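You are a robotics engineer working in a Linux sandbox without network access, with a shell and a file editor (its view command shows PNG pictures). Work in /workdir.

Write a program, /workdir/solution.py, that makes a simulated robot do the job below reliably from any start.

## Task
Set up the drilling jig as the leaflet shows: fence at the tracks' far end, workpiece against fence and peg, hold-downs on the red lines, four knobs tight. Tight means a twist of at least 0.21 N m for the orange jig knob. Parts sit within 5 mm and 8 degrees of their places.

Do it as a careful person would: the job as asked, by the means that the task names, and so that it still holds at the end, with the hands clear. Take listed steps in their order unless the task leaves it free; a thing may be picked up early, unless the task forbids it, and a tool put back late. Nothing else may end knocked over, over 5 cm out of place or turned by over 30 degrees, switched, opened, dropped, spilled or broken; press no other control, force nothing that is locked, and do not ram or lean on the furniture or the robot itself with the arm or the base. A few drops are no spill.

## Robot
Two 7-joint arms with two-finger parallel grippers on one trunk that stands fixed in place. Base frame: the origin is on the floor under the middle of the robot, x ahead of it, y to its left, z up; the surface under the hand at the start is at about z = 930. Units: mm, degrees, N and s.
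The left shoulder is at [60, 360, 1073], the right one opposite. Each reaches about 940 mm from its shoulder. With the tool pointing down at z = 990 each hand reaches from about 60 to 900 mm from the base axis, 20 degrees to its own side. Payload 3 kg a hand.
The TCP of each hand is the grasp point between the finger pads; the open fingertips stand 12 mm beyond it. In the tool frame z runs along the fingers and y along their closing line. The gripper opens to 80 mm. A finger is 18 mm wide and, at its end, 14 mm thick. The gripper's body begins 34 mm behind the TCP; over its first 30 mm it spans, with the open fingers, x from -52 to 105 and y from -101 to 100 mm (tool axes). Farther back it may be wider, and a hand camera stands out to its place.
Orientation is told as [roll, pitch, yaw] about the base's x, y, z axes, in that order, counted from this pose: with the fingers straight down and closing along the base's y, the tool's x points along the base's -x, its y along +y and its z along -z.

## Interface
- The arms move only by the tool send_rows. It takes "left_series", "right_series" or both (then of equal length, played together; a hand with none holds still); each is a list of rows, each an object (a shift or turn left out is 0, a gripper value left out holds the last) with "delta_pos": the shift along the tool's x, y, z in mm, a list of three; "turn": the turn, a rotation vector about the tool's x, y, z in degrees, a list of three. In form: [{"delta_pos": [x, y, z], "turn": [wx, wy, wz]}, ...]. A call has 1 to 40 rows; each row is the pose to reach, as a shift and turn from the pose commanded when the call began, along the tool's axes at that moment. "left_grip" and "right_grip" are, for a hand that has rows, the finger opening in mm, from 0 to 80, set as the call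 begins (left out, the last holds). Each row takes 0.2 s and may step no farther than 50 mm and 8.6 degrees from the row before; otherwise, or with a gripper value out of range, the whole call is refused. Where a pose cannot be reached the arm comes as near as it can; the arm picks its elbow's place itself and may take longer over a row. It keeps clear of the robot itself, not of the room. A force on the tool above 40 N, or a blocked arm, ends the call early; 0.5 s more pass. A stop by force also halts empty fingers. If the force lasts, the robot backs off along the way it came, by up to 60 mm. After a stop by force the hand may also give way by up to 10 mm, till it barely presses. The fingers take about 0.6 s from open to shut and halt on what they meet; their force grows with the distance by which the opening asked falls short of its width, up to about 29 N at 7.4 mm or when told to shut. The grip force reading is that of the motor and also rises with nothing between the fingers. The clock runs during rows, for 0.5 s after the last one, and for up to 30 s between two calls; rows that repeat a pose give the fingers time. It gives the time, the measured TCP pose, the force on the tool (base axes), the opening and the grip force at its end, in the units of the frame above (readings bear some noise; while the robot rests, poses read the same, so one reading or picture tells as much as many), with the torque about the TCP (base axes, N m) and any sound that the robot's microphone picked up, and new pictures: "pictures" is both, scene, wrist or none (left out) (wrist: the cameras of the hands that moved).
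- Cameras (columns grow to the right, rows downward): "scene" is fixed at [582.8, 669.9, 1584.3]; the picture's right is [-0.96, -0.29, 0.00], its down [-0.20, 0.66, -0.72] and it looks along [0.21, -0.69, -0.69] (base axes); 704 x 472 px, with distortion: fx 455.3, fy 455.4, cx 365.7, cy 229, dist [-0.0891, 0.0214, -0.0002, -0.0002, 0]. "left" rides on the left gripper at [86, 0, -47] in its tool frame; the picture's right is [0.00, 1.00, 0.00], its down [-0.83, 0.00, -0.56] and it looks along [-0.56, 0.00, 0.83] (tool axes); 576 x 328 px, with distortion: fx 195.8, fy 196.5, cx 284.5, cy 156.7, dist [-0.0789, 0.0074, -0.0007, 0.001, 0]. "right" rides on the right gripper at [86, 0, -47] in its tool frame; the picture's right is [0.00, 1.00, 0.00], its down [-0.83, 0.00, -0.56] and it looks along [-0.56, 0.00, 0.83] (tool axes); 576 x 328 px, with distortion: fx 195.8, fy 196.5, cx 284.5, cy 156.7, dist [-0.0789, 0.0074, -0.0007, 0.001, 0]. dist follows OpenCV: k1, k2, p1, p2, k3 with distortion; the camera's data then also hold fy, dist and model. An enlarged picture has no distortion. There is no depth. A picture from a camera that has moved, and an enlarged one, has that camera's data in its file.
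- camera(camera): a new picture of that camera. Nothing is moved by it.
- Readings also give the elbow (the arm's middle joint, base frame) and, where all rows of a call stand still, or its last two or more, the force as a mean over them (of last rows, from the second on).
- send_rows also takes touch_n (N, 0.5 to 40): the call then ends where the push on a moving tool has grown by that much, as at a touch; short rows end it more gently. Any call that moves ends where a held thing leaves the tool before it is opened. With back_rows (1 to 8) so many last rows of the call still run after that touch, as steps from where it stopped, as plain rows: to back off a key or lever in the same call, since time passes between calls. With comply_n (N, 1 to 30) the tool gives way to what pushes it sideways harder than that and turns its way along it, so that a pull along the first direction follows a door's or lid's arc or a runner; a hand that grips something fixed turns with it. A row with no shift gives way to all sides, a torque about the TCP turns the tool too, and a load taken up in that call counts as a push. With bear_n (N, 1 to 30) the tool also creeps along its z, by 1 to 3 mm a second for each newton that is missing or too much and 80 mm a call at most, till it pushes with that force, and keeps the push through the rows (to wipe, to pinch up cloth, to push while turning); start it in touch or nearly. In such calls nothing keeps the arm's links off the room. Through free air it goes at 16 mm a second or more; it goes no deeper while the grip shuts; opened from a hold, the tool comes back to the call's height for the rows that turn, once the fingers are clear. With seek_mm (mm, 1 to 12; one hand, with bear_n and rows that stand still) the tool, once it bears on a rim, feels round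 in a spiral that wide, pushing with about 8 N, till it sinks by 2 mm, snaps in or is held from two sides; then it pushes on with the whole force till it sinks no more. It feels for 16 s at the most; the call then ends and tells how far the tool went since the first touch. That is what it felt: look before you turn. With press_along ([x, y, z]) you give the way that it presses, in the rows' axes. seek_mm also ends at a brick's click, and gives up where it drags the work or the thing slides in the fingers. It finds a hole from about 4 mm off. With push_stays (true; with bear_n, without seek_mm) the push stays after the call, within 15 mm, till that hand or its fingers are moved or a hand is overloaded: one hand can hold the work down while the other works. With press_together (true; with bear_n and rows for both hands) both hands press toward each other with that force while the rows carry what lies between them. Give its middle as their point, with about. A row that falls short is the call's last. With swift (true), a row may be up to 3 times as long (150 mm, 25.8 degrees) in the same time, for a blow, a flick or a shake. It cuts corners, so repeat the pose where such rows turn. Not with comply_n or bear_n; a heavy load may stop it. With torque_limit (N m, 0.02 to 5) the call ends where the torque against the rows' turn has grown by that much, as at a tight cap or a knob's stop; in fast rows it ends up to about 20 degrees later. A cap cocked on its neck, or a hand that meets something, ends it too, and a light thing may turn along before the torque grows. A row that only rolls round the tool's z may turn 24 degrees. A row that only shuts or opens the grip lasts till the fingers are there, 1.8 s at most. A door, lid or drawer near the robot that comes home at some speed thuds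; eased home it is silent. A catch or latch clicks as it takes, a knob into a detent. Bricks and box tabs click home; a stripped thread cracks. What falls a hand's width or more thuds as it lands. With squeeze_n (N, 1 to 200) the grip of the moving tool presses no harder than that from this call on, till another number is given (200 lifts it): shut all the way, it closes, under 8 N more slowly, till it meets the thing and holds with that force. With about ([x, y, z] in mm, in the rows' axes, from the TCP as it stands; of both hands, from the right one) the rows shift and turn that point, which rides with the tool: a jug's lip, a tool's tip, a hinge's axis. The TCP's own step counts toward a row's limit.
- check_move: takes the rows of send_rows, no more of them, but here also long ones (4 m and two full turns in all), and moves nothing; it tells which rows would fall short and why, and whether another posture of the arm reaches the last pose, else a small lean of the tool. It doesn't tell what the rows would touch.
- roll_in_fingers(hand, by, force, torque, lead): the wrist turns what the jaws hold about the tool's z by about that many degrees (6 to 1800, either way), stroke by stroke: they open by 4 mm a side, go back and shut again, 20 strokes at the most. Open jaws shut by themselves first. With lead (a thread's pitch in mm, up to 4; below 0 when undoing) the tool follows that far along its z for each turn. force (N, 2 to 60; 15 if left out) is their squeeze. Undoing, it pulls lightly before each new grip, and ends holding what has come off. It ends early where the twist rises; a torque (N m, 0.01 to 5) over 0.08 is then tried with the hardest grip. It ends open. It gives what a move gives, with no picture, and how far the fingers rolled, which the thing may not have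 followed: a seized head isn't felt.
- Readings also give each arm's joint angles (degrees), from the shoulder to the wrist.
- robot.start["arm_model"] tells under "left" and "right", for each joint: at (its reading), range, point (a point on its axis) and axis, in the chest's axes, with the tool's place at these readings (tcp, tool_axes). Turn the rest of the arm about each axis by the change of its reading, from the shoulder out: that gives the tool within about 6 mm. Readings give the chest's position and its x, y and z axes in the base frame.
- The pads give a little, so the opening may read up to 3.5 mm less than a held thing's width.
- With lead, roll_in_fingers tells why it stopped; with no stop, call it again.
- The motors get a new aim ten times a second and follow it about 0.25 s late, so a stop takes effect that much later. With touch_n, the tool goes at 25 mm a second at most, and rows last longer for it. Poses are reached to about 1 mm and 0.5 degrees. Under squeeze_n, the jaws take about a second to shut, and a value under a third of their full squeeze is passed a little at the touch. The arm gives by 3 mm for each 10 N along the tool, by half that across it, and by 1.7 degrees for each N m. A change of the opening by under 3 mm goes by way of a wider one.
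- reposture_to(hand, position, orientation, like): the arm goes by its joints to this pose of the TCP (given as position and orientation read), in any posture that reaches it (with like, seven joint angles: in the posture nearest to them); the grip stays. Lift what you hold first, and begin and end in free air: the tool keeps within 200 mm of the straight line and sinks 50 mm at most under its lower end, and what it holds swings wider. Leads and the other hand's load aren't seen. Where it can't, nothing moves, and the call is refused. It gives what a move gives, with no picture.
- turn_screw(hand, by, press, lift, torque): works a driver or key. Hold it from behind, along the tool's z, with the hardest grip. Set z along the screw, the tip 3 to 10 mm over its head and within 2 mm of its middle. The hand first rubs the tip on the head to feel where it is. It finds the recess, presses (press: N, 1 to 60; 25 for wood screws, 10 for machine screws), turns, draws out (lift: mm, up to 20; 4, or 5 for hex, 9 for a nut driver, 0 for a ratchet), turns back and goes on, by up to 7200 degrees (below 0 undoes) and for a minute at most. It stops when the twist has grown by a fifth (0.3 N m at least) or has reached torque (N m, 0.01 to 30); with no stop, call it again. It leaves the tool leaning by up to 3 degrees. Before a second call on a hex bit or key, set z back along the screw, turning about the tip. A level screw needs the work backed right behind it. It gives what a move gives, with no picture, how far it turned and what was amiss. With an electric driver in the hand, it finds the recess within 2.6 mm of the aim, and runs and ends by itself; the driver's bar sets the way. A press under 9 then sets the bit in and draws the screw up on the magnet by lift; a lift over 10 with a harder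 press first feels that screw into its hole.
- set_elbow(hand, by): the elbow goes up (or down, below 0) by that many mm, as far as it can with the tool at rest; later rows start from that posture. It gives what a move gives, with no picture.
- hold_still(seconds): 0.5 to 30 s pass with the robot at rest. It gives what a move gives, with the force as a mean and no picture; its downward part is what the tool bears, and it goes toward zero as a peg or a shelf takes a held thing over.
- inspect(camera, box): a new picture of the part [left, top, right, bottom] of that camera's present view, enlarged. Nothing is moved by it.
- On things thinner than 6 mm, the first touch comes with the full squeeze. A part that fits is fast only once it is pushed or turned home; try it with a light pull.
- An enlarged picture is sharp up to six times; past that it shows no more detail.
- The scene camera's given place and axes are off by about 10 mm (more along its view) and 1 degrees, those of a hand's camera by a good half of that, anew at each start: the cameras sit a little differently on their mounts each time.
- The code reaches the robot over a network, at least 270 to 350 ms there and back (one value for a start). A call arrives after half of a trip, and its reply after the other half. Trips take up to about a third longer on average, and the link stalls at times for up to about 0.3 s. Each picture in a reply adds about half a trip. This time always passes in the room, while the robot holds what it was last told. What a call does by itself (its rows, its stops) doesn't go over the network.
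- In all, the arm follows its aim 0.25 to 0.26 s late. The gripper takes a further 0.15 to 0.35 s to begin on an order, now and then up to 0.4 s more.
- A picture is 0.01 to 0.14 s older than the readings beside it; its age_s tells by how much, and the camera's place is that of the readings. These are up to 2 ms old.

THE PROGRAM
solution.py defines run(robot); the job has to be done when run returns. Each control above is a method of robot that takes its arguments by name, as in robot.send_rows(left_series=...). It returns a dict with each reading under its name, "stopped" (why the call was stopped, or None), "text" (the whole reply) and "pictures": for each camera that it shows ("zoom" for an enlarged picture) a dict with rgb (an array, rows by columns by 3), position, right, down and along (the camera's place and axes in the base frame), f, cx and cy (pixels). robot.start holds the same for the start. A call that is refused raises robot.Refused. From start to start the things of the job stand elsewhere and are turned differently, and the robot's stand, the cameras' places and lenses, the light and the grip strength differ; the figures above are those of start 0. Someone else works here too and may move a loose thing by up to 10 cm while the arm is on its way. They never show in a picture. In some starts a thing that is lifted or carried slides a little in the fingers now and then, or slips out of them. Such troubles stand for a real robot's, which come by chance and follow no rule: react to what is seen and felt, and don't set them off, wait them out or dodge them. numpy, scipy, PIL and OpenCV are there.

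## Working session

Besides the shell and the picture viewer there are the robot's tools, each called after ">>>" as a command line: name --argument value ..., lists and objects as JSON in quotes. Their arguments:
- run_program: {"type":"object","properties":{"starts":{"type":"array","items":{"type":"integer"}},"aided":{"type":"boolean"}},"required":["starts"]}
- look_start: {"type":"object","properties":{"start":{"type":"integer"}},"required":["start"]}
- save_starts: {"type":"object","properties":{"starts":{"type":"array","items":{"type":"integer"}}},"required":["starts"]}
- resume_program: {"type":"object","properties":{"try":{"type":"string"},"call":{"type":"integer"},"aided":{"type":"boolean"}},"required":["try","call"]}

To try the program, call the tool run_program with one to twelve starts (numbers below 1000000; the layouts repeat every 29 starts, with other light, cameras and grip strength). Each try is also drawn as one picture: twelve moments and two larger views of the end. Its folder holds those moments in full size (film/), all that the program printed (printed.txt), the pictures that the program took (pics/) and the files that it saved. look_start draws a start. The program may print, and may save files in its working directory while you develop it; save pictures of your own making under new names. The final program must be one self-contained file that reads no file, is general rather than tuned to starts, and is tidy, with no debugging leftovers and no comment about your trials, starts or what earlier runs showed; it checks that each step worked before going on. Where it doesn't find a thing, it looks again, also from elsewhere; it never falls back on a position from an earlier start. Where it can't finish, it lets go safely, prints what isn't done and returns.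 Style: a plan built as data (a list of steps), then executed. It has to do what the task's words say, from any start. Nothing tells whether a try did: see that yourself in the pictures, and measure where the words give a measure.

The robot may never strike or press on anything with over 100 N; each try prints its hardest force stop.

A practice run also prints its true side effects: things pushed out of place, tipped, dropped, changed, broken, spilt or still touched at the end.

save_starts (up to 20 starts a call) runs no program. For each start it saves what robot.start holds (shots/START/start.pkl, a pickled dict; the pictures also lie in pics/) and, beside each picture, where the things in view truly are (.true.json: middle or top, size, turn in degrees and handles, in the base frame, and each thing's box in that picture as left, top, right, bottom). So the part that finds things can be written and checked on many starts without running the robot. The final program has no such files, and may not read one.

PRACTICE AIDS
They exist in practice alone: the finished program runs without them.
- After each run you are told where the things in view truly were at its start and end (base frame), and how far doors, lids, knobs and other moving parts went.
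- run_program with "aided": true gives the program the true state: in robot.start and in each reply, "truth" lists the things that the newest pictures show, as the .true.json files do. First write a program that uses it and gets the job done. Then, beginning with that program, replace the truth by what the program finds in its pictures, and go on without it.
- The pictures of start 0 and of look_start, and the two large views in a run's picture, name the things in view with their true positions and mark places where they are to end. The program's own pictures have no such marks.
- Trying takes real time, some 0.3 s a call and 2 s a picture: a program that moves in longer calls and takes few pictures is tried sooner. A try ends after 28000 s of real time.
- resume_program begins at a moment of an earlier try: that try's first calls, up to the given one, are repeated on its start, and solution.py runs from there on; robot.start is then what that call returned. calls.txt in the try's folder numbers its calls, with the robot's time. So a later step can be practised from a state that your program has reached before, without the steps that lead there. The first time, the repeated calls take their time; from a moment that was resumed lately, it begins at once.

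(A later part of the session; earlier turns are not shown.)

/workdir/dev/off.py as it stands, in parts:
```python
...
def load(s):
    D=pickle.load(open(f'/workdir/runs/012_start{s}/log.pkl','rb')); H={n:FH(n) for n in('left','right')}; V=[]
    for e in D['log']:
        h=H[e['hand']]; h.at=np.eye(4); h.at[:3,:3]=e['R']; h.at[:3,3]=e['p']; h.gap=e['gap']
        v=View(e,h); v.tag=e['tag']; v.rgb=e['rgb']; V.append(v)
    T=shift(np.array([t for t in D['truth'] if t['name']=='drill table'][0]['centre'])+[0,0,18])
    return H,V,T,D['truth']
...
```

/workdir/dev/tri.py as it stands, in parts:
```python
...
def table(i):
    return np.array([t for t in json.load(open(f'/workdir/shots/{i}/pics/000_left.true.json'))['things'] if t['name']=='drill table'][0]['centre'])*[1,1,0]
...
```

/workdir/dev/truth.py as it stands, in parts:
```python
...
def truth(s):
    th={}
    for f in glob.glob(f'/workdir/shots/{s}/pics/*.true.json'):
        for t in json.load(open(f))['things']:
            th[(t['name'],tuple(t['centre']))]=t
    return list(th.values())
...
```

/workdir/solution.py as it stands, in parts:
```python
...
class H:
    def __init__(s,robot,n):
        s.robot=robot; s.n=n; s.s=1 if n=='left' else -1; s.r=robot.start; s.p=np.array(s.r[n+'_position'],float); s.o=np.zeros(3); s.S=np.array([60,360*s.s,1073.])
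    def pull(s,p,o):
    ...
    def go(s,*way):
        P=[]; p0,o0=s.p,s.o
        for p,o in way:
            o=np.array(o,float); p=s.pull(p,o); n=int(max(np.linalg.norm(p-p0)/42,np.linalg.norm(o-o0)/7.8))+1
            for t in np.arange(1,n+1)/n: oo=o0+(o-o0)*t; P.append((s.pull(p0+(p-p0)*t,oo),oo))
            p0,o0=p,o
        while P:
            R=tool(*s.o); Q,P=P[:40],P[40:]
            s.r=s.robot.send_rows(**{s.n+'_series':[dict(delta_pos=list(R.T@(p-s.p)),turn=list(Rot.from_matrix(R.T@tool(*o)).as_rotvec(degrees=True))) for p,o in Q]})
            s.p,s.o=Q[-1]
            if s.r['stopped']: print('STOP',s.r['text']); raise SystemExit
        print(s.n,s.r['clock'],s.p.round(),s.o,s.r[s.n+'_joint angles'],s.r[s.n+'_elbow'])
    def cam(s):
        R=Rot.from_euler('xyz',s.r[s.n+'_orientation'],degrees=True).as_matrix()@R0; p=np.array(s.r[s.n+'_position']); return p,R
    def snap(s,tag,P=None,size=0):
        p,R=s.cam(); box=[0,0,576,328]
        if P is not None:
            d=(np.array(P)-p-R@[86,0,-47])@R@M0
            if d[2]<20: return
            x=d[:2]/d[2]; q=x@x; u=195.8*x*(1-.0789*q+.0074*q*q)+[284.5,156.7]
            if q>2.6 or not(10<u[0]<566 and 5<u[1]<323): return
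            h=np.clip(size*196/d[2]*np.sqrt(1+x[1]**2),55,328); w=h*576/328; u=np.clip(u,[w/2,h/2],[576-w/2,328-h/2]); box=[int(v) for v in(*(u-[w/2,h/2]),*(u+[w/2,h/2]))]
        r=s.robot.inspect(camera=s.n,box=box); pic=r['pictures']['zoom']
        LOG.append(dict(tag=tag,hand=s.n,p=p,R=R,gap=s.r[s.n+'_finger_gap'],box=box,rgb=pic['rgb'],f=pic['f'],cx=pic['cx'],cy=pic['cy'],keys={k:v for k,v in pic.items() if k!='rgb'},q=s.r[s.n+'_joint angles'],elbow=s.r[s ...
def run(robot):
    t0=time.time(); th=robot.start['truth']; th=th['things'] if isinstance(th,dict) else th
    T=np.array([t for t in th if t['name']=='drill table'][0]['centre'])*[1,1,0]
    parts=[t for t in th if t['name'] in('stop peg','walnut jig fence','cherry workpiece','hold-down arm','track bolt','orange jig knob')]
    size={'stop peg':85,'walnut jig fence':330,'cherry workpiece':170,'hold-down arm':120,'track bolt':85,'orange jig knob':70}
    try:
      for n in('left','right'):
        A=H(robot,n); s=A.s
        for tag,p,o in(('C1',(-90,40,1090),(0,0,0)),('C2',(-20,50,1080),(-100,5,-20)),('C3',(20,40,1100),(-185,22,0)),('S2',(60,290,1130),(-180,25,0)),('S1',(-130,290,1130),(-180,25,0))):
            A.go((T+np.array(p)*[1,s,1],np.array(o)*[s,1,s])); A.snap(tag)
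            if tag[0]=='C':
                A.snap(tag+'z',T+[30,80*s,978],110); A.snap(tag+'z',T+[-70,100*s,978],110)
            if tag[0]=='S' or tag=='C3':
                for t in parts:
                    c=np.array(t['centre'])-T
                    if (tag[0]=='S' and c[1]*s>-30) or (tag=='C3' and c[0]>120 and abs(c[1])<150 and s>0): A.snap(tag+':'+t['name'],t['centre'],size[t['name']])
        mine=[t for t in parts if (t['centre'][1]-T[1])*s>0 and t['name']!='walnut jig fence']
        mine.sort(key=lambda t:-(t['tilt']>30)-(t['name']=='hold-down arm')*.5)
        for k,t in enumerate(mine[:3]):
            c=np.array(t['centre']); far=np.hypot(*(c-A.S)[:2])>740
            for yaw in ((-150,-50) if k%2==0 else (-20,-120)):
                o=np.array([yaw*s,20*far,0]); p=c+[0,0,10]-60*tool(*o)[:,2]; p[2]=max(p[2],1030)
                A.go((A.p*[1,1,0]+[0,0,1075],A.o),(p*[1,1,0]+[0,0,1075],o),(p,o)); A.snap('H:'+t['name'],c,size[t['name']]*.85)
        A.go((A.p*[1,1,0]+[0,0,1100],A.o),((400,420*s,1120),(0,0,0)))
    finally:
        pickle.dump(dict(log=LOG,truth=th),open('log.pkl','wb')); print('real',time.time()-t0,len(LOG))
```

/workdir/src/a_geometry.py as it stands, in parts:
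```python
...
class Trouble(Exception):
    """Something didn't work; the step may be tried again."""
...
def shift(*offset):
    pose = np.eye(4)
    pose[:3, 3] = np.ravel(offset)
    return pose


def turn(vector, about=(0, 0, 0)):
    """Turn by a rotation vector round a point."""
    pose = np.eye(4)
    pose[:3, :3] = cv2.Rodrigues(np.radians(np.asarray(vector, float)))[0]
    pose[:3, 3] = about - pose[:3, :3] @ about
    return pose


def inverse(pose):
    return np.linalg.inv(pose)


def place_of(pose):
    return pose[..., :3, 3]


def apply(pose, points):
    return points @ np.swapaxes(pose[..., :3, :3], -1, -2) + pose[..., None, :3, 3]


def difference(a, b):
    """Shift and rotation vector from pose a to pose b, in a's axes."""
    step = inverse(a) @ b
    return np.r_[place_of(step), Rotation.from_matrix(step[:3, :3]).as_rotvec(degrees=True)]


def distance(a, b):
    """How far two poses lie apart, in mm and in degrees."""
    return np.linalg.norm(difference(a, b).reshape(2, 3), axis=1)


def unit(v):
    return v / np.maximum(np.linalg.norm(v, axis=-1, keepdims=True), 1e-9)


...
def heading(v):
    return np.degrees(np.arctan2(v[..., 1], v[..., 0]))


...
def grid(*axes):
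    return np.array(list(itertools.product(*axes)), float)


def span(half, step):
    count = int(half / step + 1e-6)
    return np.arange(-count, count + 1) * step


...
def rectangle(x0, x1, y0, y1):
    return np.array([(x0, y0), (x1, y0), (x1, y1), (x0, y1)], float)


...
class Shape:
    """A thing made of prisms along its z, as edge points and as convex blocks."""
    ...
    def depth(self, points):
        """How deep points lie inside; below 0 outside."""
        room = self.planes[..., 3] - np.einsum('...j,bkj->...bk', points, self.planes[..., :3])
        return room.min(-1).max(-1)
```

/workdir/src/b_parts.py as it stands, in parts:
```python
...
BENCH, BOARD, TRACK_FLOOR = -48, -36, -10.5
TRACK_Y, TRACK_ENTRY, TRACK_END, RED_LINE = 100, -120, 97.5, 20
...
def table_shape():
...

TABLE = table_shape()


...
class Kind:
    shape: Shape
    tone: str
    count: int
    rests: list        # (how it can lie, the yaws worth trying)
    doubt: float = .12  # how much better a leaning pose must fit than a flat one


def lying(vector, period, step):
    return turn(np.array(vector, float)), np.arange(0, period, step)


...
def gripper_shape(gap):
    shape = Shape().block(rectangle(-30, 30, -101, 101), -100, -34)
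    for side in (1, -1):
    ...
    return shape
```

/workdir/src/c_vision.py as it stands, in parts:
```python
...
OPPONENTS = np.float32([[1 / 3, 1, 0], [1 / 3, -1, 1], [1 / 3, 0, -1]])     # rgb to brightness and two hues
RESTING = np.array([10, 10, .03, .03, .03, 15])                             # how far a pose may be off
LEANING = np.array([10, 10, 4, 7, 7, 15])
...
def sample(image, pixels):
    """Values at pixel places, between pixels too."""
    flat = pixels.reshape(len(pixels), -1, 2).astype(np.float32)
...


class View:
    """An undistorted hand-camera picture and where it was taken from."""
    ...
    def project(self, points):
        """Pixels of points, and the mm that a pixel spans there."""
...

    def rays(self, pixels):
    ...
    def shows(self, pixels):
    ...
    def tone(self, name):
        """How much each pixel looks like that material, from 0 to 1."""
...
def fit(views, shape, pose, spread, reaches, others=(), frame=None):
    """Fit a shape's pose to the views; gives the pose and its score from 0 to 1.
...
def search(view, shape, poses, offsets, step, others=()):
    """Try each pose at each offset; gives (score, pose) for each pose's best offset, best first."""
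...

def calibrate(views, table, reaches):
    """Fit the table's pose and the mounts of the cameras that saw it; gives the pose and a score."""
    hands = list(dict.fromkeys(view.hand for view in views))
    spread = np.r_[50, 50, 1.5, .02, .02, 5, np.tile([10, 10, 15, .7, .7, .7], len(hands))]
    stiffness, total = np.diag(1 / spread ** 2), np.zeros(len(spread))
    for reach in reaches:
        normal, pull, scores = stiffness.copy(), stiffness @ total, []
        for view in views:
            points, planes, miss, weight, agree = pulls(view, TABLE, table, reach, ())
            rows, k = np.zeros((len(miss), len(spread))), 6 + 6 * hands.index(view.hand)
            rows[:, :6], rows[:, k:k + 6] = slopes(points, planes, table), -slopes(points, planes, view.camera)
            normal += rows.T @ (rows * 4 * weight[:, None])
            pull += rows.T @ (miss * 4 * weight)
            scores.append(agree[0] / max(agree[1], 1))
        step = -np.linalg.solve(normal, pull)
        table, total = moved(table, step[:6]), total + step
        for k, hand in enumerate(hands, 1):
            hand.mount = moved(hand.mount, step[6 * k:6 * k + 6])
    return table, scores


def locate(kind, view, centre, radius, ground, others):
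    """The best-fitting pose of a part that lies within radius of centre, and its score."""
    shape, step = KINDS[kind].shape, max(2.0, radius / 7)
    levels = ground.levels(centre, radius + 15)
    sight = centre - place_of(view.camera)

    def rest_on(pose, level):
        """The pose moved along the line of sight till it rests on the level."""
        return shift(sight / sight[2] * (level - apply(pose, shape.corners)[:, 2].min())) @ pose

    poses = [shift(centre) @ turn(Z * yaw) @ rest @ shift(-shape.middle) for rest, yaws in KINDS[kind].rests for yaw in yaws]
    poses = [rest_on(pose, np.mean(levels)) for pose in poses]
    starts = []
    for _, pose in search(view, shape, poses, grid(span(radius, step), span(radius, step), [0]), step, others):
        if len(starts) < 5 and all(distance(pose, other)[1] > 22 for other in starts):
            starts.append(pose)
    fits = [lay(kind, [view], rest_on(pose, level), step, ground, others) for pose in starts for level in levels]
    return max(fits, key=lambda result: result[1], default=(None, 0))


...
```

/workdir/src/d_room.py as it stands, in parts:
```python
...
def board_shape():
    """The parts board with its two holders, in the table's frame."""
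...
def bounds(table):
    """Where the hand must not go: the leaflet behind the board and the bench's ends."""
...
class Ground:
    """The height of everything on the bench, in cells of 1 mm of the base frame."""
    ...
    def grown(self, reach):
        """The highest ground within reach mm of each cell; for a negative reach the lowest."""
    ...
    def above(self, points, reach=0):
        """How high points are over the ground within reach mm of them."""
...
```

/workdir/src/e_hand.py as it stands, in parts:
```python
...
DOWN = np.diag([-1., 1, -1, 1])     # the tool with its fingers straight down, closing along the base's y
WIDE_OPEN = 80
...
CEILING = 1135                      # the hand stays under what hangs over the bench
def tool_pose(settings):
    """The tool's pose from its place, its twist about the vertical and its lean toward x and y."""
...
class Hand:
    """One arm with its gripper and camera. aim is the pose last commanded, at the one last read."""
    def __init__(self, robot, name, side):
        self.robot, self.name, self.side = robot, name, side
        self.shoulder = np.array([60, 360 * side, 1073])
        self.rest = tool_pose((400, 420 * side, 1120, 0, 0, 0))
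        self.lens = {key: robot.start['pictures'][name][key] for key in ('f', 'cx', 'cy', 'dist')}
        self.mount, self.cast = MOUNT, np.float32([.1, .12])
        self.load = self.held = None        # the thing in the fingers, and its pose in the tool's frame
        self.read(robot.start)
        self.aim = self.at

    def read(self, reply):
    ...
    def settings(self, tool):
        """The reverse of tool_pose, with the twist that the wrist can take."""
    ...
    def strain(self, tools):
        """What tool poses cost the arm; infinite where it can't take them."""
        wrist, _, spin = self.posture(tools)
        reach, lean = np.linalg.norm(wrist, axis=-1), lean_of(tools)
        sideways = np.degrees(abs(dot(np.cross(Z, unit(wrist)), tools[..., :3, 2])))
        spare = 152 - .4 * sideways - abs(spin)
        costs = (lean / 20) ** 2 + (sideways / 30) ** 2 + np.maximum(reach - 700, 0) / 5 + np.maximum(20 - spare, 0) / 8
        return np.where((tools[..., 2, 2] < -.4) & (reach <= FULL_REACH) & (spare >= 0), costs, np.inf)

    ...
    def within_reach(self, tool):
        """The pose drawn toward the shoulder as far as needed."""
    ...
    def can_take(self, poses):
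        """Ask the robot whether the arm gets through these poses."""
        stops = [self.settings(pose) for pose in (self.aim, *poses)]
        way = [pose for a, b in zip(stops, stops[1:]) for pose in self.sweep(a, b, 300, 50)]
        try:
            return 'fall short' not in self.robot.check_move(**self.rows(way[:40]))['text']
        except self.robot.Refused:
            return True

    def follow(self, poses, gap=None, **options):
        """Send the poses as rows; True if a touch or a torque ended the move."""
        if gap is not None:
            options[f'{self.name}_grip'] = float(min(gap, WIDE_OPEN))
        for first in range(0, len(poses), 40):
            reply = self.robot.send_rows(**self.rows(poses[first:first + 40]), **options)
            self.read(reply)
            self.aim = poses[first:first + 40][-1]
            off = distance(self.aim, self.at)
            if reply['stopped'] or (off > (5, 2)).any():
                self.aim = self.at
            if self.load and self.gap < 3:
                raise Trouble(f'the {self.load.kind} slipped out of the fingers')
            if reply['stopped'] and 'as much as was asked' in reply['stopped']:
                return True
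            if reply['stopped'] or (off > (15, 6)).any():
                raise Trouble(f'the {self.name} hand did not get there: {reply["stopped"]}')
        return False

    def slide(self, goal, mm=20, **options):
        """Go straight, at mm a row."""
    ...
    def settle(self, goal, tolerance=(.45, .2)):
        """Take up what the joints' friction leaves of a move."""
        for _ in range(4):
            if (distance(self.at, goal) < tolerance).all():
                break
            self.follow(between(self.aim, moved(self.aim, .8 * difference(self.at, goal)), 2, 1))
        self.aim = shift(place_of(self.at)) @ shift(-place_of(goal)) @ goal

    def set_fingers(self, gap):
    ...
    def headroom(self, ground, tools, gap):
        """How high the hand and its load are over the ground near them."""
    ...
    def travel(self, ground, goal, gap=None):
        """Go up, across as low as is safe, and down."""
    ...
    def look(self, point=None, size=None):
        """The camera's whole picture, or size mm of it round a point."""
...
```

```bash
cd /workdir; python3 - <<'E'
import re
p='src/e_hand.py'; s=open(p).read()
s=s.replace("        self.aim = shift(place_of(self.at)) @ shift(-place_of(goal)) @ goal\n","        self.aim = self.at\n")
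s=s.replace("""        costs = (lean / 20) ** 2 + (sideways / 30) ** 2 + np.maximum(reach - 700, 0) / 5 + np.maximum(20 - spare, 0) / 8
""","""        costs = (lean / 20) ** 2 + (sideways / 30) ** 2 + np.maximum(reach - 700, 0) / 5 + (spin / 130) ** 4
""")
open(p,'w').write(s)
p='src/c_vision.py'; s=open(p).read()
s=s.replace("def calibrate(views, table, reaches):","def calibrate(views, table, reaches, height_doubt=1.5):").replace("np.r_[50, 50, 1.5, .02","np.r_[50, 50, height_doubt, .02")
a=s.index("def locate(");
s=s[:a]+'''def locate(kind, views, centre, radius, ground, others):
    """The best-fitting pose of a part that lies within radius of centre, and its score."""
    shape, step = KINDS[kind].shape, max(2.0, radius / 7)
    levels = ground.levels(centre, radius + 15)
    sight = centre - place_of(views[0].camera)

    def rest_on(pose, level):
        """The pose moved along the line of sight till it rests on the level."""
        return shift(sight / sight[2] * (level - apply(pose, shape.corners)[:, 2].min())) @ pose

    poses = [shift(centre) @ turn(Z * yaw) @ rest @ shift(-shape.middle) for rest, yaws in KINDS[kind].rests for yaw in yaws]
    poses = [rest_on(pose, np.mean(levels)) for pose in poses]
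    starts = []
    for _, pose in search(views[0], shape, poses, grid(span(radius, step), span(radius, step), [0]), step, others):
        if len(starts) < 5 and all(distance(pose, other)[1] > 22 for other in starts):
            starts.append(pose)
    fits = [lay(kind, views, rest_on(pose, level), step, ground, others) for pose in starts for level in levels]
    return max(fits, key=lambda result: result[1], default=(None, 0))


def lay(kind, views, pose, slack, ground, others):
    """Fit a lying part; it is let lean only if that fits clearly better, and it must rest on something."""
    shape, reaches = KINDS[kind].shape, np.geomspace(2 * slack, .7, 6)
    flat = fit(views, shape, pose, RESTING, reaches, others)
    free = fit(views, shape, flat[0], LEANING, np.r_[reaches, .7], others)
    rated = [(pose, score - doubt - .15 * (abs(ground.gap(shape, pose)) > 3.5))
             for (pose, score), doubt in ((flat, 0), (free, KINDS[kind].doubt))]
    return max(rated, key=lambda result: result[1])


def blobs(view, kind, hidden, ground):
    """Middles of the patches of a kind's colour that the known shapes don't explain, largest first."""
    shape, eye = KINDS[kind].shape, place_of(view.camera)
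    mask = (view.tone(KINDS[kind].tone) > .5).astype(np.uint8)
    for other, pose in hidden:
        for block in other.blocks:
            pixels = np.clip(view.project(apply(pose, block))[0], -5000, 5000)
            hull = cv2.convexHull(pixels.round().astype(np.int32))
            cv2.fillConvexPoly(mask, hull, 0)
            cv2.polylines(mask, [hull], True, 0, 4)
    mask = cv2.morphologyEx(mask, cv2.MORPH_OPEN, np.ones((2, 2), np.uint8))
    mask = cv2.morphologyEx(mask, cv2.MORPH_CLOSE, np.ones((5, 5), np.uint8))
    places, side = [], np.prod(np.sort(np.ptp(shape.corners, axis=0))[:2])
    for left, top, width, height, area in sorted(cv2.connectedComponentsWithStats(mask)[2][1:], key=lambda s: -s[4]):
        place = ground.hit(eye, view.rays(np.array([[left + width / 2, top + height / 2]]) - .5)[0], 10)
        if place is not None and .15 < area * view.project(place[None])[1][0] ** 2 / side < 25:
            places.append(place)
    return places
'''
open(p,'w').write(s)
p='src/b_parts.py'; s=open(p).read()
s=s.replace('''    doubt: float = .12  # how much better a leaning pose must fit than a flat one
''','''    doubt: float = .12  # how much better a leaning pose must fit than a flat one

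    @property
    def size(self):
        return np.linalg.norm(np.ptp(self.shape.corners, axis=0))
''')
s=s.replace('''TABLE = table_shape()
''','''def table_markings():
    """The table's sides, tracks and red lines, which have the colours of parts."""
    shape = Shape()
    for side in (1, -1):
        shape.block(rectangle(-120, 120, side * 150 - .5, side * 150 + .5), BOARD, 0)
        shape.block(rectangle(side * 120 - .5, side * 120 + .5, -150, 150), BOARD, 0)
        shape.block(rectangle(TRACK_ENTRY, TRACK_END, side * TRACK_Y - 13, side * TRACK_Y + 13), -1, 0)
        shape.block(rectangle(RED_LINE - 1.3, RED_LINE + 1.3, side * TRACK_Y - 48, side * TRACK_Y + 48), -1, 0)
    return shape


TABLE, MARKINGS = table_shape(), table_markings()
''')
open(p,'w').write(s)
E
cat > src/f_cell.py <<'E'


# ---------------------------------------------------------------- knowing where things are

FOUND = .42     # the least score of a fit that is believed
# Hand places in the table's frame for the left hand, mirrored for the right: x, y, z, twist, lean.
CALIBRATION_STATIONS = [(-90, 40, 112, 0, 0, 0), (-40, 0, 110, -95, 5, 18), (20, 40, 122, -185, 22, 0)]
SURVEY_STATIONS = [[(-1, (40, 30, 140, -180, 25, 0)), (-1, (60, 290, 150, -180, 25, 0)), (-1, (-130, 290, 150, -180, 25, 0)),
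                    (1, (-190, 30, 150, -180, 25, 0)), (1, (-130, 290, 150, -180, 25, 0)), (1, (60, 290, 150, -180, 25, 0))],
                   [(side, (x, y, 125, -165, 25, 0)) for side in (1, -1)
                    for x, y in ((90, 90), (90, 220), (60, 400), (-60, 450), (-60, 240), (-190, 430), (-200, 170), (-70, 60))]]


@dataclass(eq=False)
class Thing:
    kind: str
    pose: np.ndarray
    views: list     # pictures that show it where it lies
    score: float

    @property
    def shape(self):
        return KINDS[self.kind].shape

    @property
    def middle(self):
        return apply(self.pose, self.shape.middle[None])[0]


class Cell:
    """The two hands and what is known of the table and the parts."""

    def __init__(self, robot):
        self.hands = {1: Hand(robot, 'left', 1), -1: Hand(robot, 'right', -1)}
        self.table = shift(730, 0, 930 - BENCH)
        self.base = self.board = None
        self.things, self.fitted = [], {}       # fitted: the thing in the jig for each step's name
        self.anchor_board()

    def anchor_board(self):
        self.board = (board_shape(), self.table)
        self.base = Ground(self.table[2, 3] + BENCH, [self.board, *bounds(self.table)]).grown(0)

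    def loose(self, kind):
        return [thing for thing in self.things if thing.kind == kind and thing not in self.fitted.values()]

    def missing(self, kind):
        return KINDS[kind].count - sum(thing.kind == kind for thing in self.things)

    def forget(self, thing):
        self.things = [other for other in self.things if other is not thing]
        self.fitted = {name: other for name, other in self.fitted.items() if other is not thing}

    def parts(self, without=None):
        """Shapes and poses of the things that are not in a hand."""
        away = [without, *(hand.load for hand in self.hands.values())]
        return [(thing.shape, thing.pose) for thing in self.things if thing not in away]

    def pieces(self, without=None, near=None):
        """The table and the parts, or only those near a point."""
        parts = self.parts(without)
        if near is not None:
            parts = [(shape, pose) for shape, pose in parts
                     if np.linalg.norm(apply(pose, shape.edges[::9, 0]) - near, axis=1).min() < 130]
        return [(TABLE, self.table), *parts]

    def ground(self, without=None):
        return Ground(self.base, self.pieces(without))

    def go(self, hand, goal, gap=None):
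        """Bring a hand to a pose, the other one out of the way first."""
        ground, other = self.ground(), self.hands[-hand.side]
        if distance(other.aim, other.rest)[0] > 30:
            other.travel(ground, other.rest)
        hand.travel(ground, goal, gap)

    def visit(self, side, station):
        hand = self.hands[side]
        self.go(hand, hand.within_reach(self.table @ tool_pose(np.multiply(station, (1, side, 1, side, 1, side)))), WIDE_OPEN)
        return hand

    # ---- the table

    def find_table(self):
        """Find the table roughly, first from where the hands are."""
        poses = [self.table @ turn(yaw * Z) for yaw in span(24, 4)]
        for station, side in itertools.product([None, (-200, 100, 155, 0, 0, 0), (-60, 120, 155, -180, 25, 0)], self.hands):
            view = (self.visit(side, station) if station else self.hands[side]).look()
            for _, pose in search(view, TABLE, poses, grid(span(160, 6), span(200, 6), [0]), 6)[:2]:
                pose, score = fit([view], TABLE, pose, (30, 30, 20, 1, 1, 5), (12, 8, 6, 4, 3, 2))
                if score > FOUND:
                    self.table = shift(*pose[:2, 3], self.table[2, 3]) @ turn(heading(pose[:, 0]) * Z)
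                    return self.anchor_board()
        raise Trouble('the table is not in sight')

    def calibrate_cameras(self):
        """Look at the table from three sides with each hand, and feel how high it is."""
        wide, close = [], []
        for side, hand in self.hands.items():
            hues = []
            for station in CALIBRATION_STATIONS:
                wide.append(self.visit(side, station).look())
                pixels = wide[-1].project(apply(self.table, grid(span(80, 20), span(60, 20), [0])))[0]
                hues.append(sample(wide[-1].colour, pixels[wide[-1].shows(pixels)])[:, 1:])
                close += [hand.look(point, 110) for point in apply(self.table, np.array([(30, 80 * side, 0), (-70, 100 * side, 0)]))]
            hand.cast = np.median(np.concatenate(hues), 0)
            for view in wide + close:
                view.maps.clear()
        self.table, _ = calibrate(wide + close, self.table, (16, 12, 8, 6, 4, 3, 2, 1.2))
        self.table[2, 3] = self.feel_table(hand)
        self.table, scores = calibrate(close, self.table, (3, 2, 1.2, 1, 1), .02)
        if np.median(scores) < FOUND:
            raise Trouble('the pictures of the table do not agree')
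        self.anchor_board()

    def feel_table(self, hand):
        over = self.table @ tool_pose((-50, 0, 22, 180, 0, 0))
        self.go(hand, over, 0)
        if not hand.slide(shift(-25 * Z) @ over, 1, touch_n=3):
            raise Trouble('the table is not where it was seen')
        return hand.at[2, 3] - 12

    def refit_table(self, view):
        """The table stands free, so it is measured again before it is relied on."""
        pose, score = fit([view], TABLE, self.table, (2, 2, .01, .01, .01, .5), (6, 4, 3, 2, 1.2, 1, 1), self.parts())
        if score < FOUND / 2:
            raise Trouble('the table is not where it was')
        for thing in self.fitted.values():
            thing.pose = pose @ inverse(self.table) @ thing.pose
        self.table = pose

    # ---- the parts

    def survey(self, kinds=KINDS):
        """Look round the bench for parts; where some are still missing, again from nearer."""
        for thorough, stations in enumerate(SURVEY_STATIONS):
            for side, station in stations:
                if not any(self.missing(kind) for kind in kinds) and (thorough or kinds is not KINDS):
                    return
                self.scan(self.visit(side, station), kinds)

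    def scan(self, hand, kinds):
        """Enlarge each patch of a part's colour that isn't known yet, and try the part's outline on it."""
        wide, eye = hand.look(), place_of(hand.at @ hand.mount)
        for kind in (kind for kind in KINDS if kind in kinds):
            size, ground = KINDS[kind].size, self.ground()
            places = blobs(wide, kind, [(MARKINGS, self.table), (wide.gripper, wide.tool), *self.parts()], ground)
            places = [place for place in places if unit(eye - place)[2] > .64 and place[2] < self.table[2, 3] + 70]
            for place in places[:self.missing(kind) + 2]:
                if any(shape.depth(apply(inverse(pose), place[None]))[0] > -3 for shape, pose in self.parts()):
                    continue
                view = hand.look(place, size + 40)
                pose, score = locate(kind, [view], place, 10 + size / 5, ground, self.pieces(near=place))
                if score > FOUND:
                    self.enter(Thing(kind, pose, [view], score))

    def enter(self, new):
        """Add a thing; of two in one place, and of too many, the worst seen one goes."""
        self.things.append(new)
        rivals = [thing for kind in KINDS for thing in self.loose(kind)
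                  if np.linalg.norm(thing.middle - new.middle) < 10 + (thing.kind == new.kind) * KINDS[kind].size / 8]
        if len(rivals) > 1 or self.missing(new.kind) < 0:
            self.forget(min(rivals if len(rivals) > 1 else self.loose(new.kind), key=lambda thing: thing.score))

    def vantage(self, hand, ground, point, range_, near):
        """The cost and the tool pose of a good look at a point, with little turning from the pose near."""
        tools, turns = [], []
        for twist, lean in grid(span(180, 30), (0, 15, 30)):
            tool = turn((hand.settings(near)[3] + twist) * Z) @ DOWN @ turn(-lean * Y)
            tools.append(hand.within_reach(shift(point - place_of(tool @ hand.mount @ shift(range_ * Z))) @ tool))
        lifts = np.maximum(12 - hand.headroom(ground, np.array(tools), WIDE_OPEN), 0)
        tools = np.array([shift(lift * Z) @ tool for lift, tool in zip(lifts, tools)])
        cameras = tools @ hand.mount
        sights = place_of(cameras) - point
        slant, aside = (np.degrees(np.arccos(np.clip(dot(unit(sights), axis), -1, 1))) for axis in (Z, -cameras[:, :3, 2]))
        blocked = (ground.above(point + sights[:, None] * np.linspace(.1, .6, 26)[:, None], 2) < 0).any(1)
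        turns = np.array([abs(hand.settings(tool)[3] - hand.settings(near)[3]) for tool in tools])
        costs = hand.strain(shift(-Z) @ tools) + turns / 40 + 15 * blocked + np.linalg.norm(sights, axis=1) / 15
        costs += (slant / 28) ** 3 + (aside / 20) ** 2 + 1000 * (tools[:, 2, 3] > CEILING)
        return costs.min(), tools[costs.argmin()]

    def view_of(self, point, size, thing=None, hand=None, near=None):
        """Go and take an enlarged picture of a point, with the better hand if none is named."""
        ground, options = self.ground(thing), []
        for each in [hand] if hand else self.hands.values():
            cost, tool = self.vantage(each, ground, point, max(140, size * .55), each.aim if near is None else near)
            options.append((cost + 4 * (distance(each.aim, each.rest)[0] < 30), tool, each))
        _, tool, hand = min(options, key=lambda option: option[0])
        self.go(hand, hand.within_reach(tool), WIDE_OPEN)
        return hand.look(point, size)

    def relocate(self, thing, hand=None, near=None):
        """Measure a loose thing from nearby; if it is gone, forget it and look round from there."""
        kind, size = thing.kind, KINDS[thing.kind].size
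        view = self.view_of(thing.middle, size + 30, thing, hand, near)
        place = (thing.middle, 8 + size / 10, self.ground(thing), self.pieces(thing, thing.middle))
        pose, score = locate(kind, [view], *place)
        if score < FOUND:
            self.forget(thing)
            self.scan(view.hand, [kind])
            return False
        if thing.views:
            joint, agreed = locate(kind, [view, thing.views[0]], *place)
            pose = joint if agreed > .8 * score else pose
        if kind == 'fence':
            holes = [view.hand.look(point, 100) for point in apply(pose, grid([0], (-105, 105), [25]))]
            pose, _ = fit(holes, thing.shape, pose, RESTING, (2, 1.2, .8, .7), place[3])
        thing.pose, thing.views, thing.score = pose, [view], score
        return True

    def measure(self, thing):
        """Measure a thing in the jig, and the table with it; if it isn't there, forget it."""
        top = apply(thing.pose, thing.shape.corners)[:, 2].max()
        point = np.r_[thing.middle[:2], max(top - 10, thing.middle[2])]
        view = self.view_of(point, KINDS[thing.kind].size + 15, thing)
        self.refit_table(view.hand.look(point, 220))
        others = self.pieces(thing, point)
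        starts = search(view, thing.shape, [thing.pose], grid(span(12, 1.5), span(6, 1.5), [0]), 1.5, others)
        fits = [fit([view], thing.shape, pose, RESTING / (2, 2, 1, 1, 1, 2), (3, 2, 1.2, .8, .7, .7), others)
                for pose in (thing.pose, *(pose for _, pose in starts))]
        pose, thing.score = max(fits, key=lambda result: result[1])
        if thing.score < FOUND:
            self.forget(thing)
            raise Trouble(f'the {thing.kind} is not where it was put')
        thing.pose, thing.views = pose, [view]

    def check_load(self, hand):
        """Measure how the thing sits in the fingers, where it may have slid."""
        thing, pose = hand.load, hand.at @ hand.held
        closing = hand.at[:3, 1]
        frame = hand.at.copy()
        frame[:3, 2] = unit(pose[:3, 2] - closing * (pose[:3, 2] @ closing) + .01 * frame[:3, 2])
        frame[:3, 0] = np.cross(closing, frame[:3, 2])
        view = hand.look(apply(pose, thing.shape.middle[None])[0], KINDS[thing.kind].size + 25)
        spread = (2, .3, 2, .3, 4, 10 if thing.kind == 'bolt' else .3)
        pose, score = fit([view], thing.shape, pose, spread, (5, 4, 3, 2, 1.2, .8, .7, .7), frame=frame)
        hand.held = inverse(hand.at) @ pose
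        return score
E
mkdir -p dev/tails; cat > dev/hooks.py <<'E'


# ---- DEV HOOKS
import pickle, time, traceback, copy, os
np.set_printoptions(precision=2, suppress=True, linewidth=200)
NM={'stop peg':'peg','walnut jig fence':'fence','cherry workpiece':'work','hold-down arm':'hold','track bolt':'bolt','orange jig knob':'knob','drill table':'table'}
class Rec:
    """Records the calls."""
    def __init__(s, robot, n=0):
        s.robot, s.start, s.Refused, s.n, s.clock, s.truth = robot, robot.start, robot.Refused, n, 0, []
        s.f = open('replies.pkl', 'wb'); pickle.dump(('start', {}, robot.start), s.f); s.log = open('log.txt', 'w'); s.t0=time.time()
    def say(s, *a):
        print(f'[{s.n} {s.clock:.0f}s]', *a, file=s.log, flush=True)
    def __getattr__(s, name):
        if name.startswith('__'): raise AttributeError(name)
        def call(**k):
            try: r = getattr(s.robot, name)(**k)
            except s.Refused as e:
                s.say('REFUSED', name, e); pickle.dump((name, k, str(e)), s.f); s.n += 1; raise
            s.n += 1; s.clock = r.get('clock', s.clock); s.last = r
            if 'truth' in r: s.truth = r['truth']['things'] if isinstance(r['truth'], dict) else r['truth']
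            q = dict(r); q['pictures'] = {c: {**p, 'rgb': None} for c, p in r.get('pictures', {}).items()}
            pickle.dump((name, k, q), s.f); s.f.flush()
            if name == 'send_rows':
                h = 'left' if 'left_series' in k else 'right'
                o = {a: b for a, b in k.items() if 'series' not in a}
                s.say(' ', h[0], len(k[h + '_series']), o or '', r[h + '_position'], r[h + '_orientation'], 'F', r[h + '_force'], 'M', r[h + '_moment'], 'g', r[h + '_finger_gap'], 'q', [round(v) for v in r[h+'_joint angles']], (r['stopped'] or '')[:150], r.get('sound', ''))
            elif name == 'check_move' and 'fall short' in r['text']: s.say('  check', r['text'][:200])
            return r
        return call
R = None
def err(kind, pose):
    c = apply(pose, KINDS[kind].shape.middle[None])[0] if kind != 'table' else place_of(pose) - 18 * Z
    t = [t for t in R.truth if NM.get(t['name']) == kind]
    out = f'{c.round(1)} yaw {heading(pose[:,0]):.1f} tilt {np.degrees(np.arccos(np.clip(pose[2,2],-1,1))):.1f}'
    if t:
        t = min(t, key=lambda t: np.linalg.norm(c - t['centre'])); out += f" ERR {(c - t['centre']).round(1)} true yaw {t['yaw']} tilt {t['tilt']}"
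    return out
def hook(owner, name, after):
    f = getattr(owner, name) if owner else globals()[name]
    def g(*a, **k):
        r = f(*a, **k); after(r, *a, **k); return r
    if owner: setattr(owner, name, g)
    else: globals()[name] = g
_vi = View.__init__
def _view_init(s, picture, hand):
    _vi(s, picture, hand); s.n = R.n if R else 0
View.__init__ = _view_init
def _vstate(s):
    d = dict(s.__dict__); d['maps'] = {}; d['light'] = (s.light - 12).astype(np.uint8); d['colour'] = None; return d
def _vset(s, d):
    s.__dict__.update(d); s.light = s.light.astype(np.float32) + 12; s.colour = np.log(s.light) @ OPPONENTS
def dump(cell, name):
    def vw(v): return dict(_vstate(v), hand=v.hand.side, gripper=None, gap=0)
    hands = {k: {a: b for a, b in h.__dict__.items() if a not in ('robot', 'load')} for k, h in cell.hands.items()}
    things = [(t.kind, t.pose, [vw(v) for v in t.views], t.score) for t in cell.things]
    fitted = {k: cell.things.index(t) for k, t in cell.fitted.items()}
    pickle.dump(dict(n=R.n, hands=hands, things=things, fitted=fitted, table=cell.table, board=cell.board[1]), open(name, 'wb'))
def restore(robot, name):
    D = pickle.load(open(name, 'rb')); cell = Cell.__new__(Cell); cell.hands = {}
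    for k, d in D['hands'].items():
        h = cell.hands[k] = Hand.__new__(Hand); h.__dict__.update(d); h.robot = robot; h.load = None
    def vw(d):
        v = View.__new__(View); _vset(v, d); v.hand = cell.hands[d['hand']]; v.gripper = gripper_shape(80); return v
    cell.things = [Thing(k, p, [vw(v) for v in vs], s) for k, p, vs, s in D['things']]
    cell.fitted = {k: cell.things[i] for k, i in D['fitted'].items()}
    cell.table = D['board']; cell.anchor_board(); cell.table = D['table']
    return cell, D['n']
hook(None, 'locate', lambda r, kind, views, *a: R and R.say('locate', kind, [v.n for v in views], f'{r[1]:.2f}', r[0] is not None and err(kind, r[0])))
hook(Cell, 'find_table', lambda r, c: R.say('table', err('table', c.table)))
hook(Cell, 'feel_table', lambda r, c, h: R.say('felt', r))
hook(None, 'calibrate', lambda r, *a: R.say('calibrate', err('table', r[0]), np.array(r[1])))
hook(Cell, 'refit_table', lambda r, c, v: R.say('refit', v.n, err('table', c.table)))
hook(Cell, 'relocate', lambda r, c, t, *a, **k: R.say('relocate', r, t.kind, f'{t.score:.2f}', err(t.kind, t.pose)))
hook(Cell, 'measure', lambda r, c, t: R.say('measure', t.kind, t.views[0].n, f'{t.score:.2f}', err(t.kind, t.pose), 'rel', place_of(inverse(c.table) @ t.pose)))
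_cl = Cell.check_load
def _check_load(c, h):
    before = h.held; R.say('load before', h.load.kind, err(h.load.kind, h.at @ before)); r = _cl(c, h)
    R.say('load', h.load.kind, r, 'slid', difference(before, h.held), err(h.load.kind, h.at @ h.held), '| unfitted', err(h.load.kind, h.at @ before)); return r
Cell.check_load = _check_load
E
cat > dev/tails/survey.py <<'E'
def run(robot):
    global R
    R = Rec(robot)
    try:
        cell = Cell(R); cell.find_table(); cell.calibrate_cameras(); t=R.clock; dump(cell,'cal.pkl'); cell.survey(); dump(cell, 'state0.pkl')
        print('missing', {k: cell.missing(k) for k in KINDS if cell.missing(k)}, round(t), round(R.clock), R.n, round(time.time()-R.t0), 'min score', min(round(t.score,2) for t in cell.things))
    except Exception:
        print(traceback.format_exc()[-900:])
E
cat > dev/build.py <<'E'
import sys,glob
s=''.join(open(f).read() for f in sorted(glob.glob('/workdir/src/[a-z]_*.py')))
if len(sys.argv)>1:
    s+=open('/workdir/dev/hooks.py').read()+'\n'+open(f'/workdir/dev/tails/{sys.argv[1]}.py').read()
    for kv in sys.argv[2:]: s+='\n'+kv+'\n'
compile(s,'solution.py','exec'); open('/workdir/solution.py','w').write(s); print(len(s.splitlines()),'lines')
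E
python3 dev/build.py survey
cat > dev/t8.py <<'E'
import sys; sys.path.insert(0,'/workdir'); sys.path.insert(0,'/workdir/dev')
from solution import *
import solution as S, truth as TR
class Fake:
    Refused=KeyError
    def __init__(s,k): s.start=pickle.load(open(f'/workdir/shots/{k}/start.pkl','rb')); s.c=0
    def inspect(s,camera,box):
        p=s.start['pictures'][camera]; s.c+=1
        K=np.array([[p['f'],0,p['cx']-.5],[0,p['fy'],p['cy']-.5],[0,0,1]]); N=np.array([[155,0,p['cx']-.5],[0,155,p['cy']-.5],[0,0,1]])
        return dict(pictures=dict(zoom=dict(rgb=cv2.undistort(p['rgb'],K,p['dist'],None,N),f=155,cx=p['cx'],cy=p['cy'])))
class Q:
    n=0; truth=[]
    def say(s,*a): pass
S.R=Q()
sc=[]; hook(None,'fit',lambda r,*a,**k: sc.append(round(r[1],2)))
for k in range(29):
    r=Fake(k); t0=time.time(); c=Cell(r); sc.clear()
    try: c.find_table()
    except AttributeError: print('fail')
    tb=[t for t in TR.truth(k) if t['name']=='drill table'][0]['centre']
    print(k,r.c,place_of(c.table)-tb-18*Z,heading(c.table[:,0]).round(1),np.array(sc),round(time.time()-t0,1))
print(tool_pose((0,0,0,0,20,0))[:3,2], (DOWN@turn(-20*Y))[:3,[0,2]].T, c.hands[1].settings(tool_pose((700,0,1000,-170,20,-10))), c.hands[-1].settings(tool_pose((700,0,1000,-170,20,-10))),len(FINGERS),len(BODY))
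E
python3 dev/t8.py
```

```text
1165 lines
0 1 [-6.74  8.91  0.  ] -0.4 [0.68] 0.4
1 1 [-5.14  1.24  0.  ] 0.2 [0.78] 0.4
2 1 [-5.24 -2.76  0.  ] 0.1 [0.73] 0.4
3 1 [0.01 0.85 0.  ] -0.1 [0.75] 0.4
4 1 [0.2  0.65 0.  ] 0.2 [0.75] 0.4
5 1 [2.43 1.89 0.  ] 0.4 [0.8] 0.4
6 1 [7.12 3.14 0.  ] 0.0 [0.74] 0.4
7 1 [3.59 2.34 0.  ] 0.2 [0.74] 0.4
8 1 [3.   3.42 0.  ] 0.9 [0.67] 0.3
9 1 [-1.66 -4.33  0.  ] -0.2 [0.74] 0.4
10 1 [ 1.61 -5.67  0.  ] -0.4 [0.82] 0.4
11 1 [-8.01  2.02  0.  ] 0.4 [0.73] 0.3
12 1 [ 0.57 -7.3   0.  ] -0.7 [0.8] 0.4
13 1 [3.73 3.19 0.  ] 0.4 [0.7] 0.4
14 1 [-1.36 -7.87  0.  ] -0.4 [0.76] 0.3
15 1 [ 7.6  -2.02  0.  ] -0.1 [0.78] 0.4
16 1 [-8.48 -2.73  0.  ] -0.0 [0.77] 0.4
17 1 [3.64 7.41 0.  ] 0.1 [0.76] 0.4
18 1 [-6.13  0.27  0.  ] -0.0 [0.72] 0.4
19 1 [-2.39 -6.21  0.  ] 0.1 [0.7] 0.4
20 1 [-2.37 -4.35  0.  ] -0.2 [0.63] 0.3
21 1 [ 1.9  -0.59  0.  ] -0.5 [0.75] 0.4
22 1 [-3.44 -7.71  0.  ] -0.8 [0.74] 0.3
23 1 [-12.64   1.17   0.  ] 0.7 [0.72] 0.4
24 1 [-2.76 -3.31  0.  ] 0.1 [0.78] 0.4
25 1 [1.54 1.51 0.  ] 0.2 [0.73] 0.4
26 1 [ 5.25 -6.07  0.  ] 0.0 [0.7] 0.4
27 1 [-1.19 -2.92  0.  ] 0.0 [0.75] 0.4
28 1 [9.51 2.49 0.  ] -0.0 [0.71] 0.4
[ 0.34  0.   -0.94] [[-0.94  0.   -0.34]
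 [ 0.34  0.   -0.94]] [ 700.    0. 1000. -170.   20.  -10.] [ 700.    0. 1000.  190.   20.  -10.] 284 420
```

```bash
cd /workdir; sed -i 's/@ DOWN @ turn(-lean \* Y)/@ DOWN @ turn(lean * Y)/; s/        tools, turns = \[\], \[\]/        tools = []/' src/f_cell.py; python3 dev/build.py survey
```

```text
1165 lines
```

>>> run_program --starts '[0,4,13]' --aided true

```text
start 0: the program ran to its end; ended at 46 s after 29 calls; force stops 0; side effects: jig table is still touched; picture: runs/013_start0/film.png
truly, at the start (base frame, mm): stop peg middle [769.0, 349.0, 964.0], turned 142.0 degrees; walnut jig fence middle [715.0, 197.0, 958.0], turned 0.0 degrees; cherry workpiece middle [670.0, -234.0, 952.0], turned -24.0 degrees; hold-down arm middle [544.0, -384.0, 942.0], turned -41.0 degrees; hold-down arm middle [827.0, -276.0, 949.0], turned -166.0 degrees; track bolt middle [650.0, 385.0, 955.0], turned -16.0 degrees; track bolt middle [869.0, 334.0, 967.0], turned 39.0 degrees; track bolt middle [572.0, 270.0, 967.0], turned -109.0 degrees; track bolt middle [855.0, 35.0, 967.0], turned -89.0 degrees; orange jig knob middle [562.0, -288.0, 953.0], turned 174.0 degrees; orange jig knob middle [585.0, -452.0, 941.0], turned 25.0 degrees; orange jig knob middle [658.0, -320.0, 953.0], turned -105.0 degrees; orange jig knob middle [734.0, -421.0, 941.0], turned 99.0 degrees; drill table middle [710.0, -10.0, 960.0], turned -90.0 degrees; jig parts board middle [740.0, -10.0, 946.0], turned -90.0 degrees
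truly, at the end (base frame, mm): stop peg middle [769.0, 349.0, 964.0], turned 142.0 degrees; walnut jig fence middle [715.0, 197.0, 958.0], turned 0.0 degrees; cherry workpiece middle [670.0, -234.0, 952.0], turned -25.0 degrees; hold-down arm middle [544.0, -384.0, 942.0], turned -41.0 degrees; hold-down arm middle [827.0, -276.0, 949.0], turned -166.0 degrees; track bolt middle [650.0, 385.0, 955.0], turned -16.0 degrees; track bolt middle [869.0, 334.0, 967.0], turned 38.0 degrees; track bolt middle [572.0, 270.0, 967.0], turned -109.0 degrees; track bolt middle [855.0, 35.0, 967.0], turned -89.0 degrees; orange jig knob middle [562.0, -288.0, 953.0], turned 174.0 degrees; orange jig knob middle [585.0, -452.0, 941.0], turned 25.0 degrees; orange jig knob middle [658.0, -320.0, 953.0], turned -105.0 degrees; orange jig knob middle [734.0, -421.0, 941.0], turned 99.0 degrees; drill table middle [710.0, -10.0, 960.0], turned -90.0 degrees; jig parts board middle [740.0, -10.0, 946.0], turned -90.0 degrees; spare bar lamp middle [527.0, 717.0, 941.0], turned -172.0 degrees
Traceback (most recent call last):
  File "solution.py", line 1162, in run
    cell = Cell(R); cell.find_table(); cell.calibrate_cameras(); t=R.clock; dump(cell,'cal.pkl'); cell.survey(); dump(cell, 'state0.pkl')
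                                       ~~~~~~~~~~~~~~~~~~~~~~^^
  File "solution.py", line 951, in calibrate_cameras
    raise Trouble('the pictures of the table do not agree')
<run_path>.Trouble: the pictures of the table do not agree

start 4: the program ran to its end; ended at 105 s after 62 calls; force stops 0; side effects: none; picture: runs/013_start4/film.png
truly, at the start (base frame, mm): stop peg middle [842.0, 325.0, 964.0], turned 93.0 degrees; walnut jig fence middle [715.0, 247.0, 958.0], turned 0.0 degrees; cherry workpiece middle [655.0, -169.0, 952.0], turned 0.0 degrees; hold-down arm middle [527.0, -97.0, 942.0], turned -74.0 degrees; hold-down arm middle [585.0, -381.0, 937.0], turned -122.0 degrees; track bolt middle [802.0, 439.0, 955.0], turned 11.0 degrees; track bolt middle [638.0, 300.0, 967.0], turned 111.0 degrees; track bolt middle [888.0, 304.0, 967.0], turned 99.0 degrees; track bolt middle [906.0, 246.0, 967.0], turned 127.0 degrees; orange jig knob middle [615.0, -245.0, 953.0], turned 180.0 degrees; orange jig knob middle [637.0, -318.0, 953.0], turned 3.0 degrees; orange jig knob middle [778.0, -194.0, 953.0], turned -27.0 degrees; orange jig knob middle [744.0, -296.0, 953.0], turned 161.0 degrees; drill table middle [710.0, 40.0, 960.0], turned -90.0 degrees; jig parts board middle [740.0, 40.0, 946.0], turned -90.0 degrees
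truly, at the end (base frame, mm): stop peg middle [842.0, 325.0, 964.0], turned 93.0 degrees; walnut jig fence middle [715.0, 247.0, 958.0], turned 0.0 degrees; cherry workpiece middle [655.0, -169.0, 952.0], turned 0.0 degrees; hold-down arm middle [527.0, -97.0, 942.0], turned -74.0 degrees; hold-down arm middle [585.0, -381.0, 937.0], turned -122.0 degrees; track bolt middle [802.0, 439.0, 955.0], turned 11.0 degrees; track bolt middle [638.0, 300.0, 967.0], turned 111.0 degrees; track bolt middle [888.0, 304.0, 967.0], turned 99.0 degrees; track bolt middle [906.0, 246.0, 967.0], turned 127.0 degrees; orange jig knob middle [615.0, -245.0, 953.0], turned 180.0 degrees; orange jig knob middle [637.0, -318.0, 953.0], turned 3.0 degrees; orange jig knob middle [778.0, -194.0, 953.0], turned -27.0 degrees; orange jig knob middle [744.0, -296.0, 953.0], turned 161.0 degrees; drill table middle [710.0, 40.0, 960.0], turned -90.0 degrees; jig parts board middle [740.0, 40.0, 946.0], turned -90.0 degrees; end chest top drawer middle [514.0, -580.0, 785.0], slid to 0.0 (shut 0.0, open 420.0)
truly, parts that move: end chest top drawer slides from 0 (shut) to 420 (open) mm: 0 at the start, 0 to 0 on the way, 0 at the end
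missing {} 51 103 62 128 min score 0.63

start 13: the program ran to its end; ended at 105 s after 66 calls; force stops 0; side effects: none; picture: runs/013_start13/film.png
truly, at the start (base frame, mm): stop peg middle [887.0, 373.0, 964.0], turned 103.0 degrees; walnut jig fence middle [757.0, 230.0, 958.0], turned 1.0 degrees; cherry workpiece middle [655.0, -169.0, 952.0], turned 0.0 degrees; hold-down arm middle [810.0, -151.0, 958.0], turned 156.0 degrees; hold-down arm middle [831.0, -313.0, 949.0], turned -163.0 degrees; track bolt middle [744.0, 292.0, 967.0], turned 100.0 degrees; track bolt middle [844.0, 395.0, 967.0], turned -37.0 degrees; track bolt middle [874.0, 300.0, 967.0], turned -66.0 degrees; track bolt middle [529.0, 416.0, 955.0], turned -135.0 degrees; orange jig knob middle [588.0, -245.0, 953.0], turned -117.0 degrees; orange jig knob middle [620.0, -403.0, 941.0], turned -149.0 degrees; orange jig knob middle [680.0, -285.0, 953.0], turned 128.0 degrees; orange jig knob middle [739.0, -385.0, 941.0], turned 147.0 degrees; drill table middle [710.0, 40.0, 960.0], turned -90.0 degrees; jig parts board middle [740.0, 40.0, 946.0], turned -90.0 degrees
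truly, at the end (base frame, mm): stop peg middle [887.0, 373.0, 964.0], turned 103.0 degrees; walnut jig fence middle [757.0, 230.0, 958.0], turned 1.0 degrees; cherry workpiece middle [655.0, -169.0, 952.0], turned 0.0 degrees; hold-down arm middle [810.0, -151.0, 958.0], turned 156.0 degrees; hold-down arm middle [831.0, -313.0, 949.0], turned -163.0 degrees; track bolt middle [744.0, 292.0, 967.0], turned 100.0 degrees; track bolt middle [844.0, 395.0, 967.0], turned -37.0 degrees; track bolt middle [874.0, 300.0, 967.0], turned -66.0 degrees; track bolt middle [529.0, 416.0, 955.0], turned -135.0 degrees; orange jig knob middle [588.0, -245.0, 953.0], turned -117.0 degrees; orange jig knob middle [620.0, -403.0, 941.0], turned -149.0 degrees; orange jig knob middle [680.0, -285.0, 953.0], turned 128.0 degrees; orange jig knob middle [739.0, -385.0, 941.0], turned 147.0 degrees; drill table middle [710.0, 40.0, 960.0], turned -90.0 degrees; jig parts board middle [740.0, 40.0, 946.0], turned -90.0 degrees; leaflet middle [1049.0, 32.0, 1063.0], turned -90.0 degrees
truly, parts that move: end chest top drawer slides from 0 (shut) to 420 (open) mm: 0 at the start, 0 to 0 on the way, 0 at the end
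missing {} 49 100 66 133 min score 0.65
```

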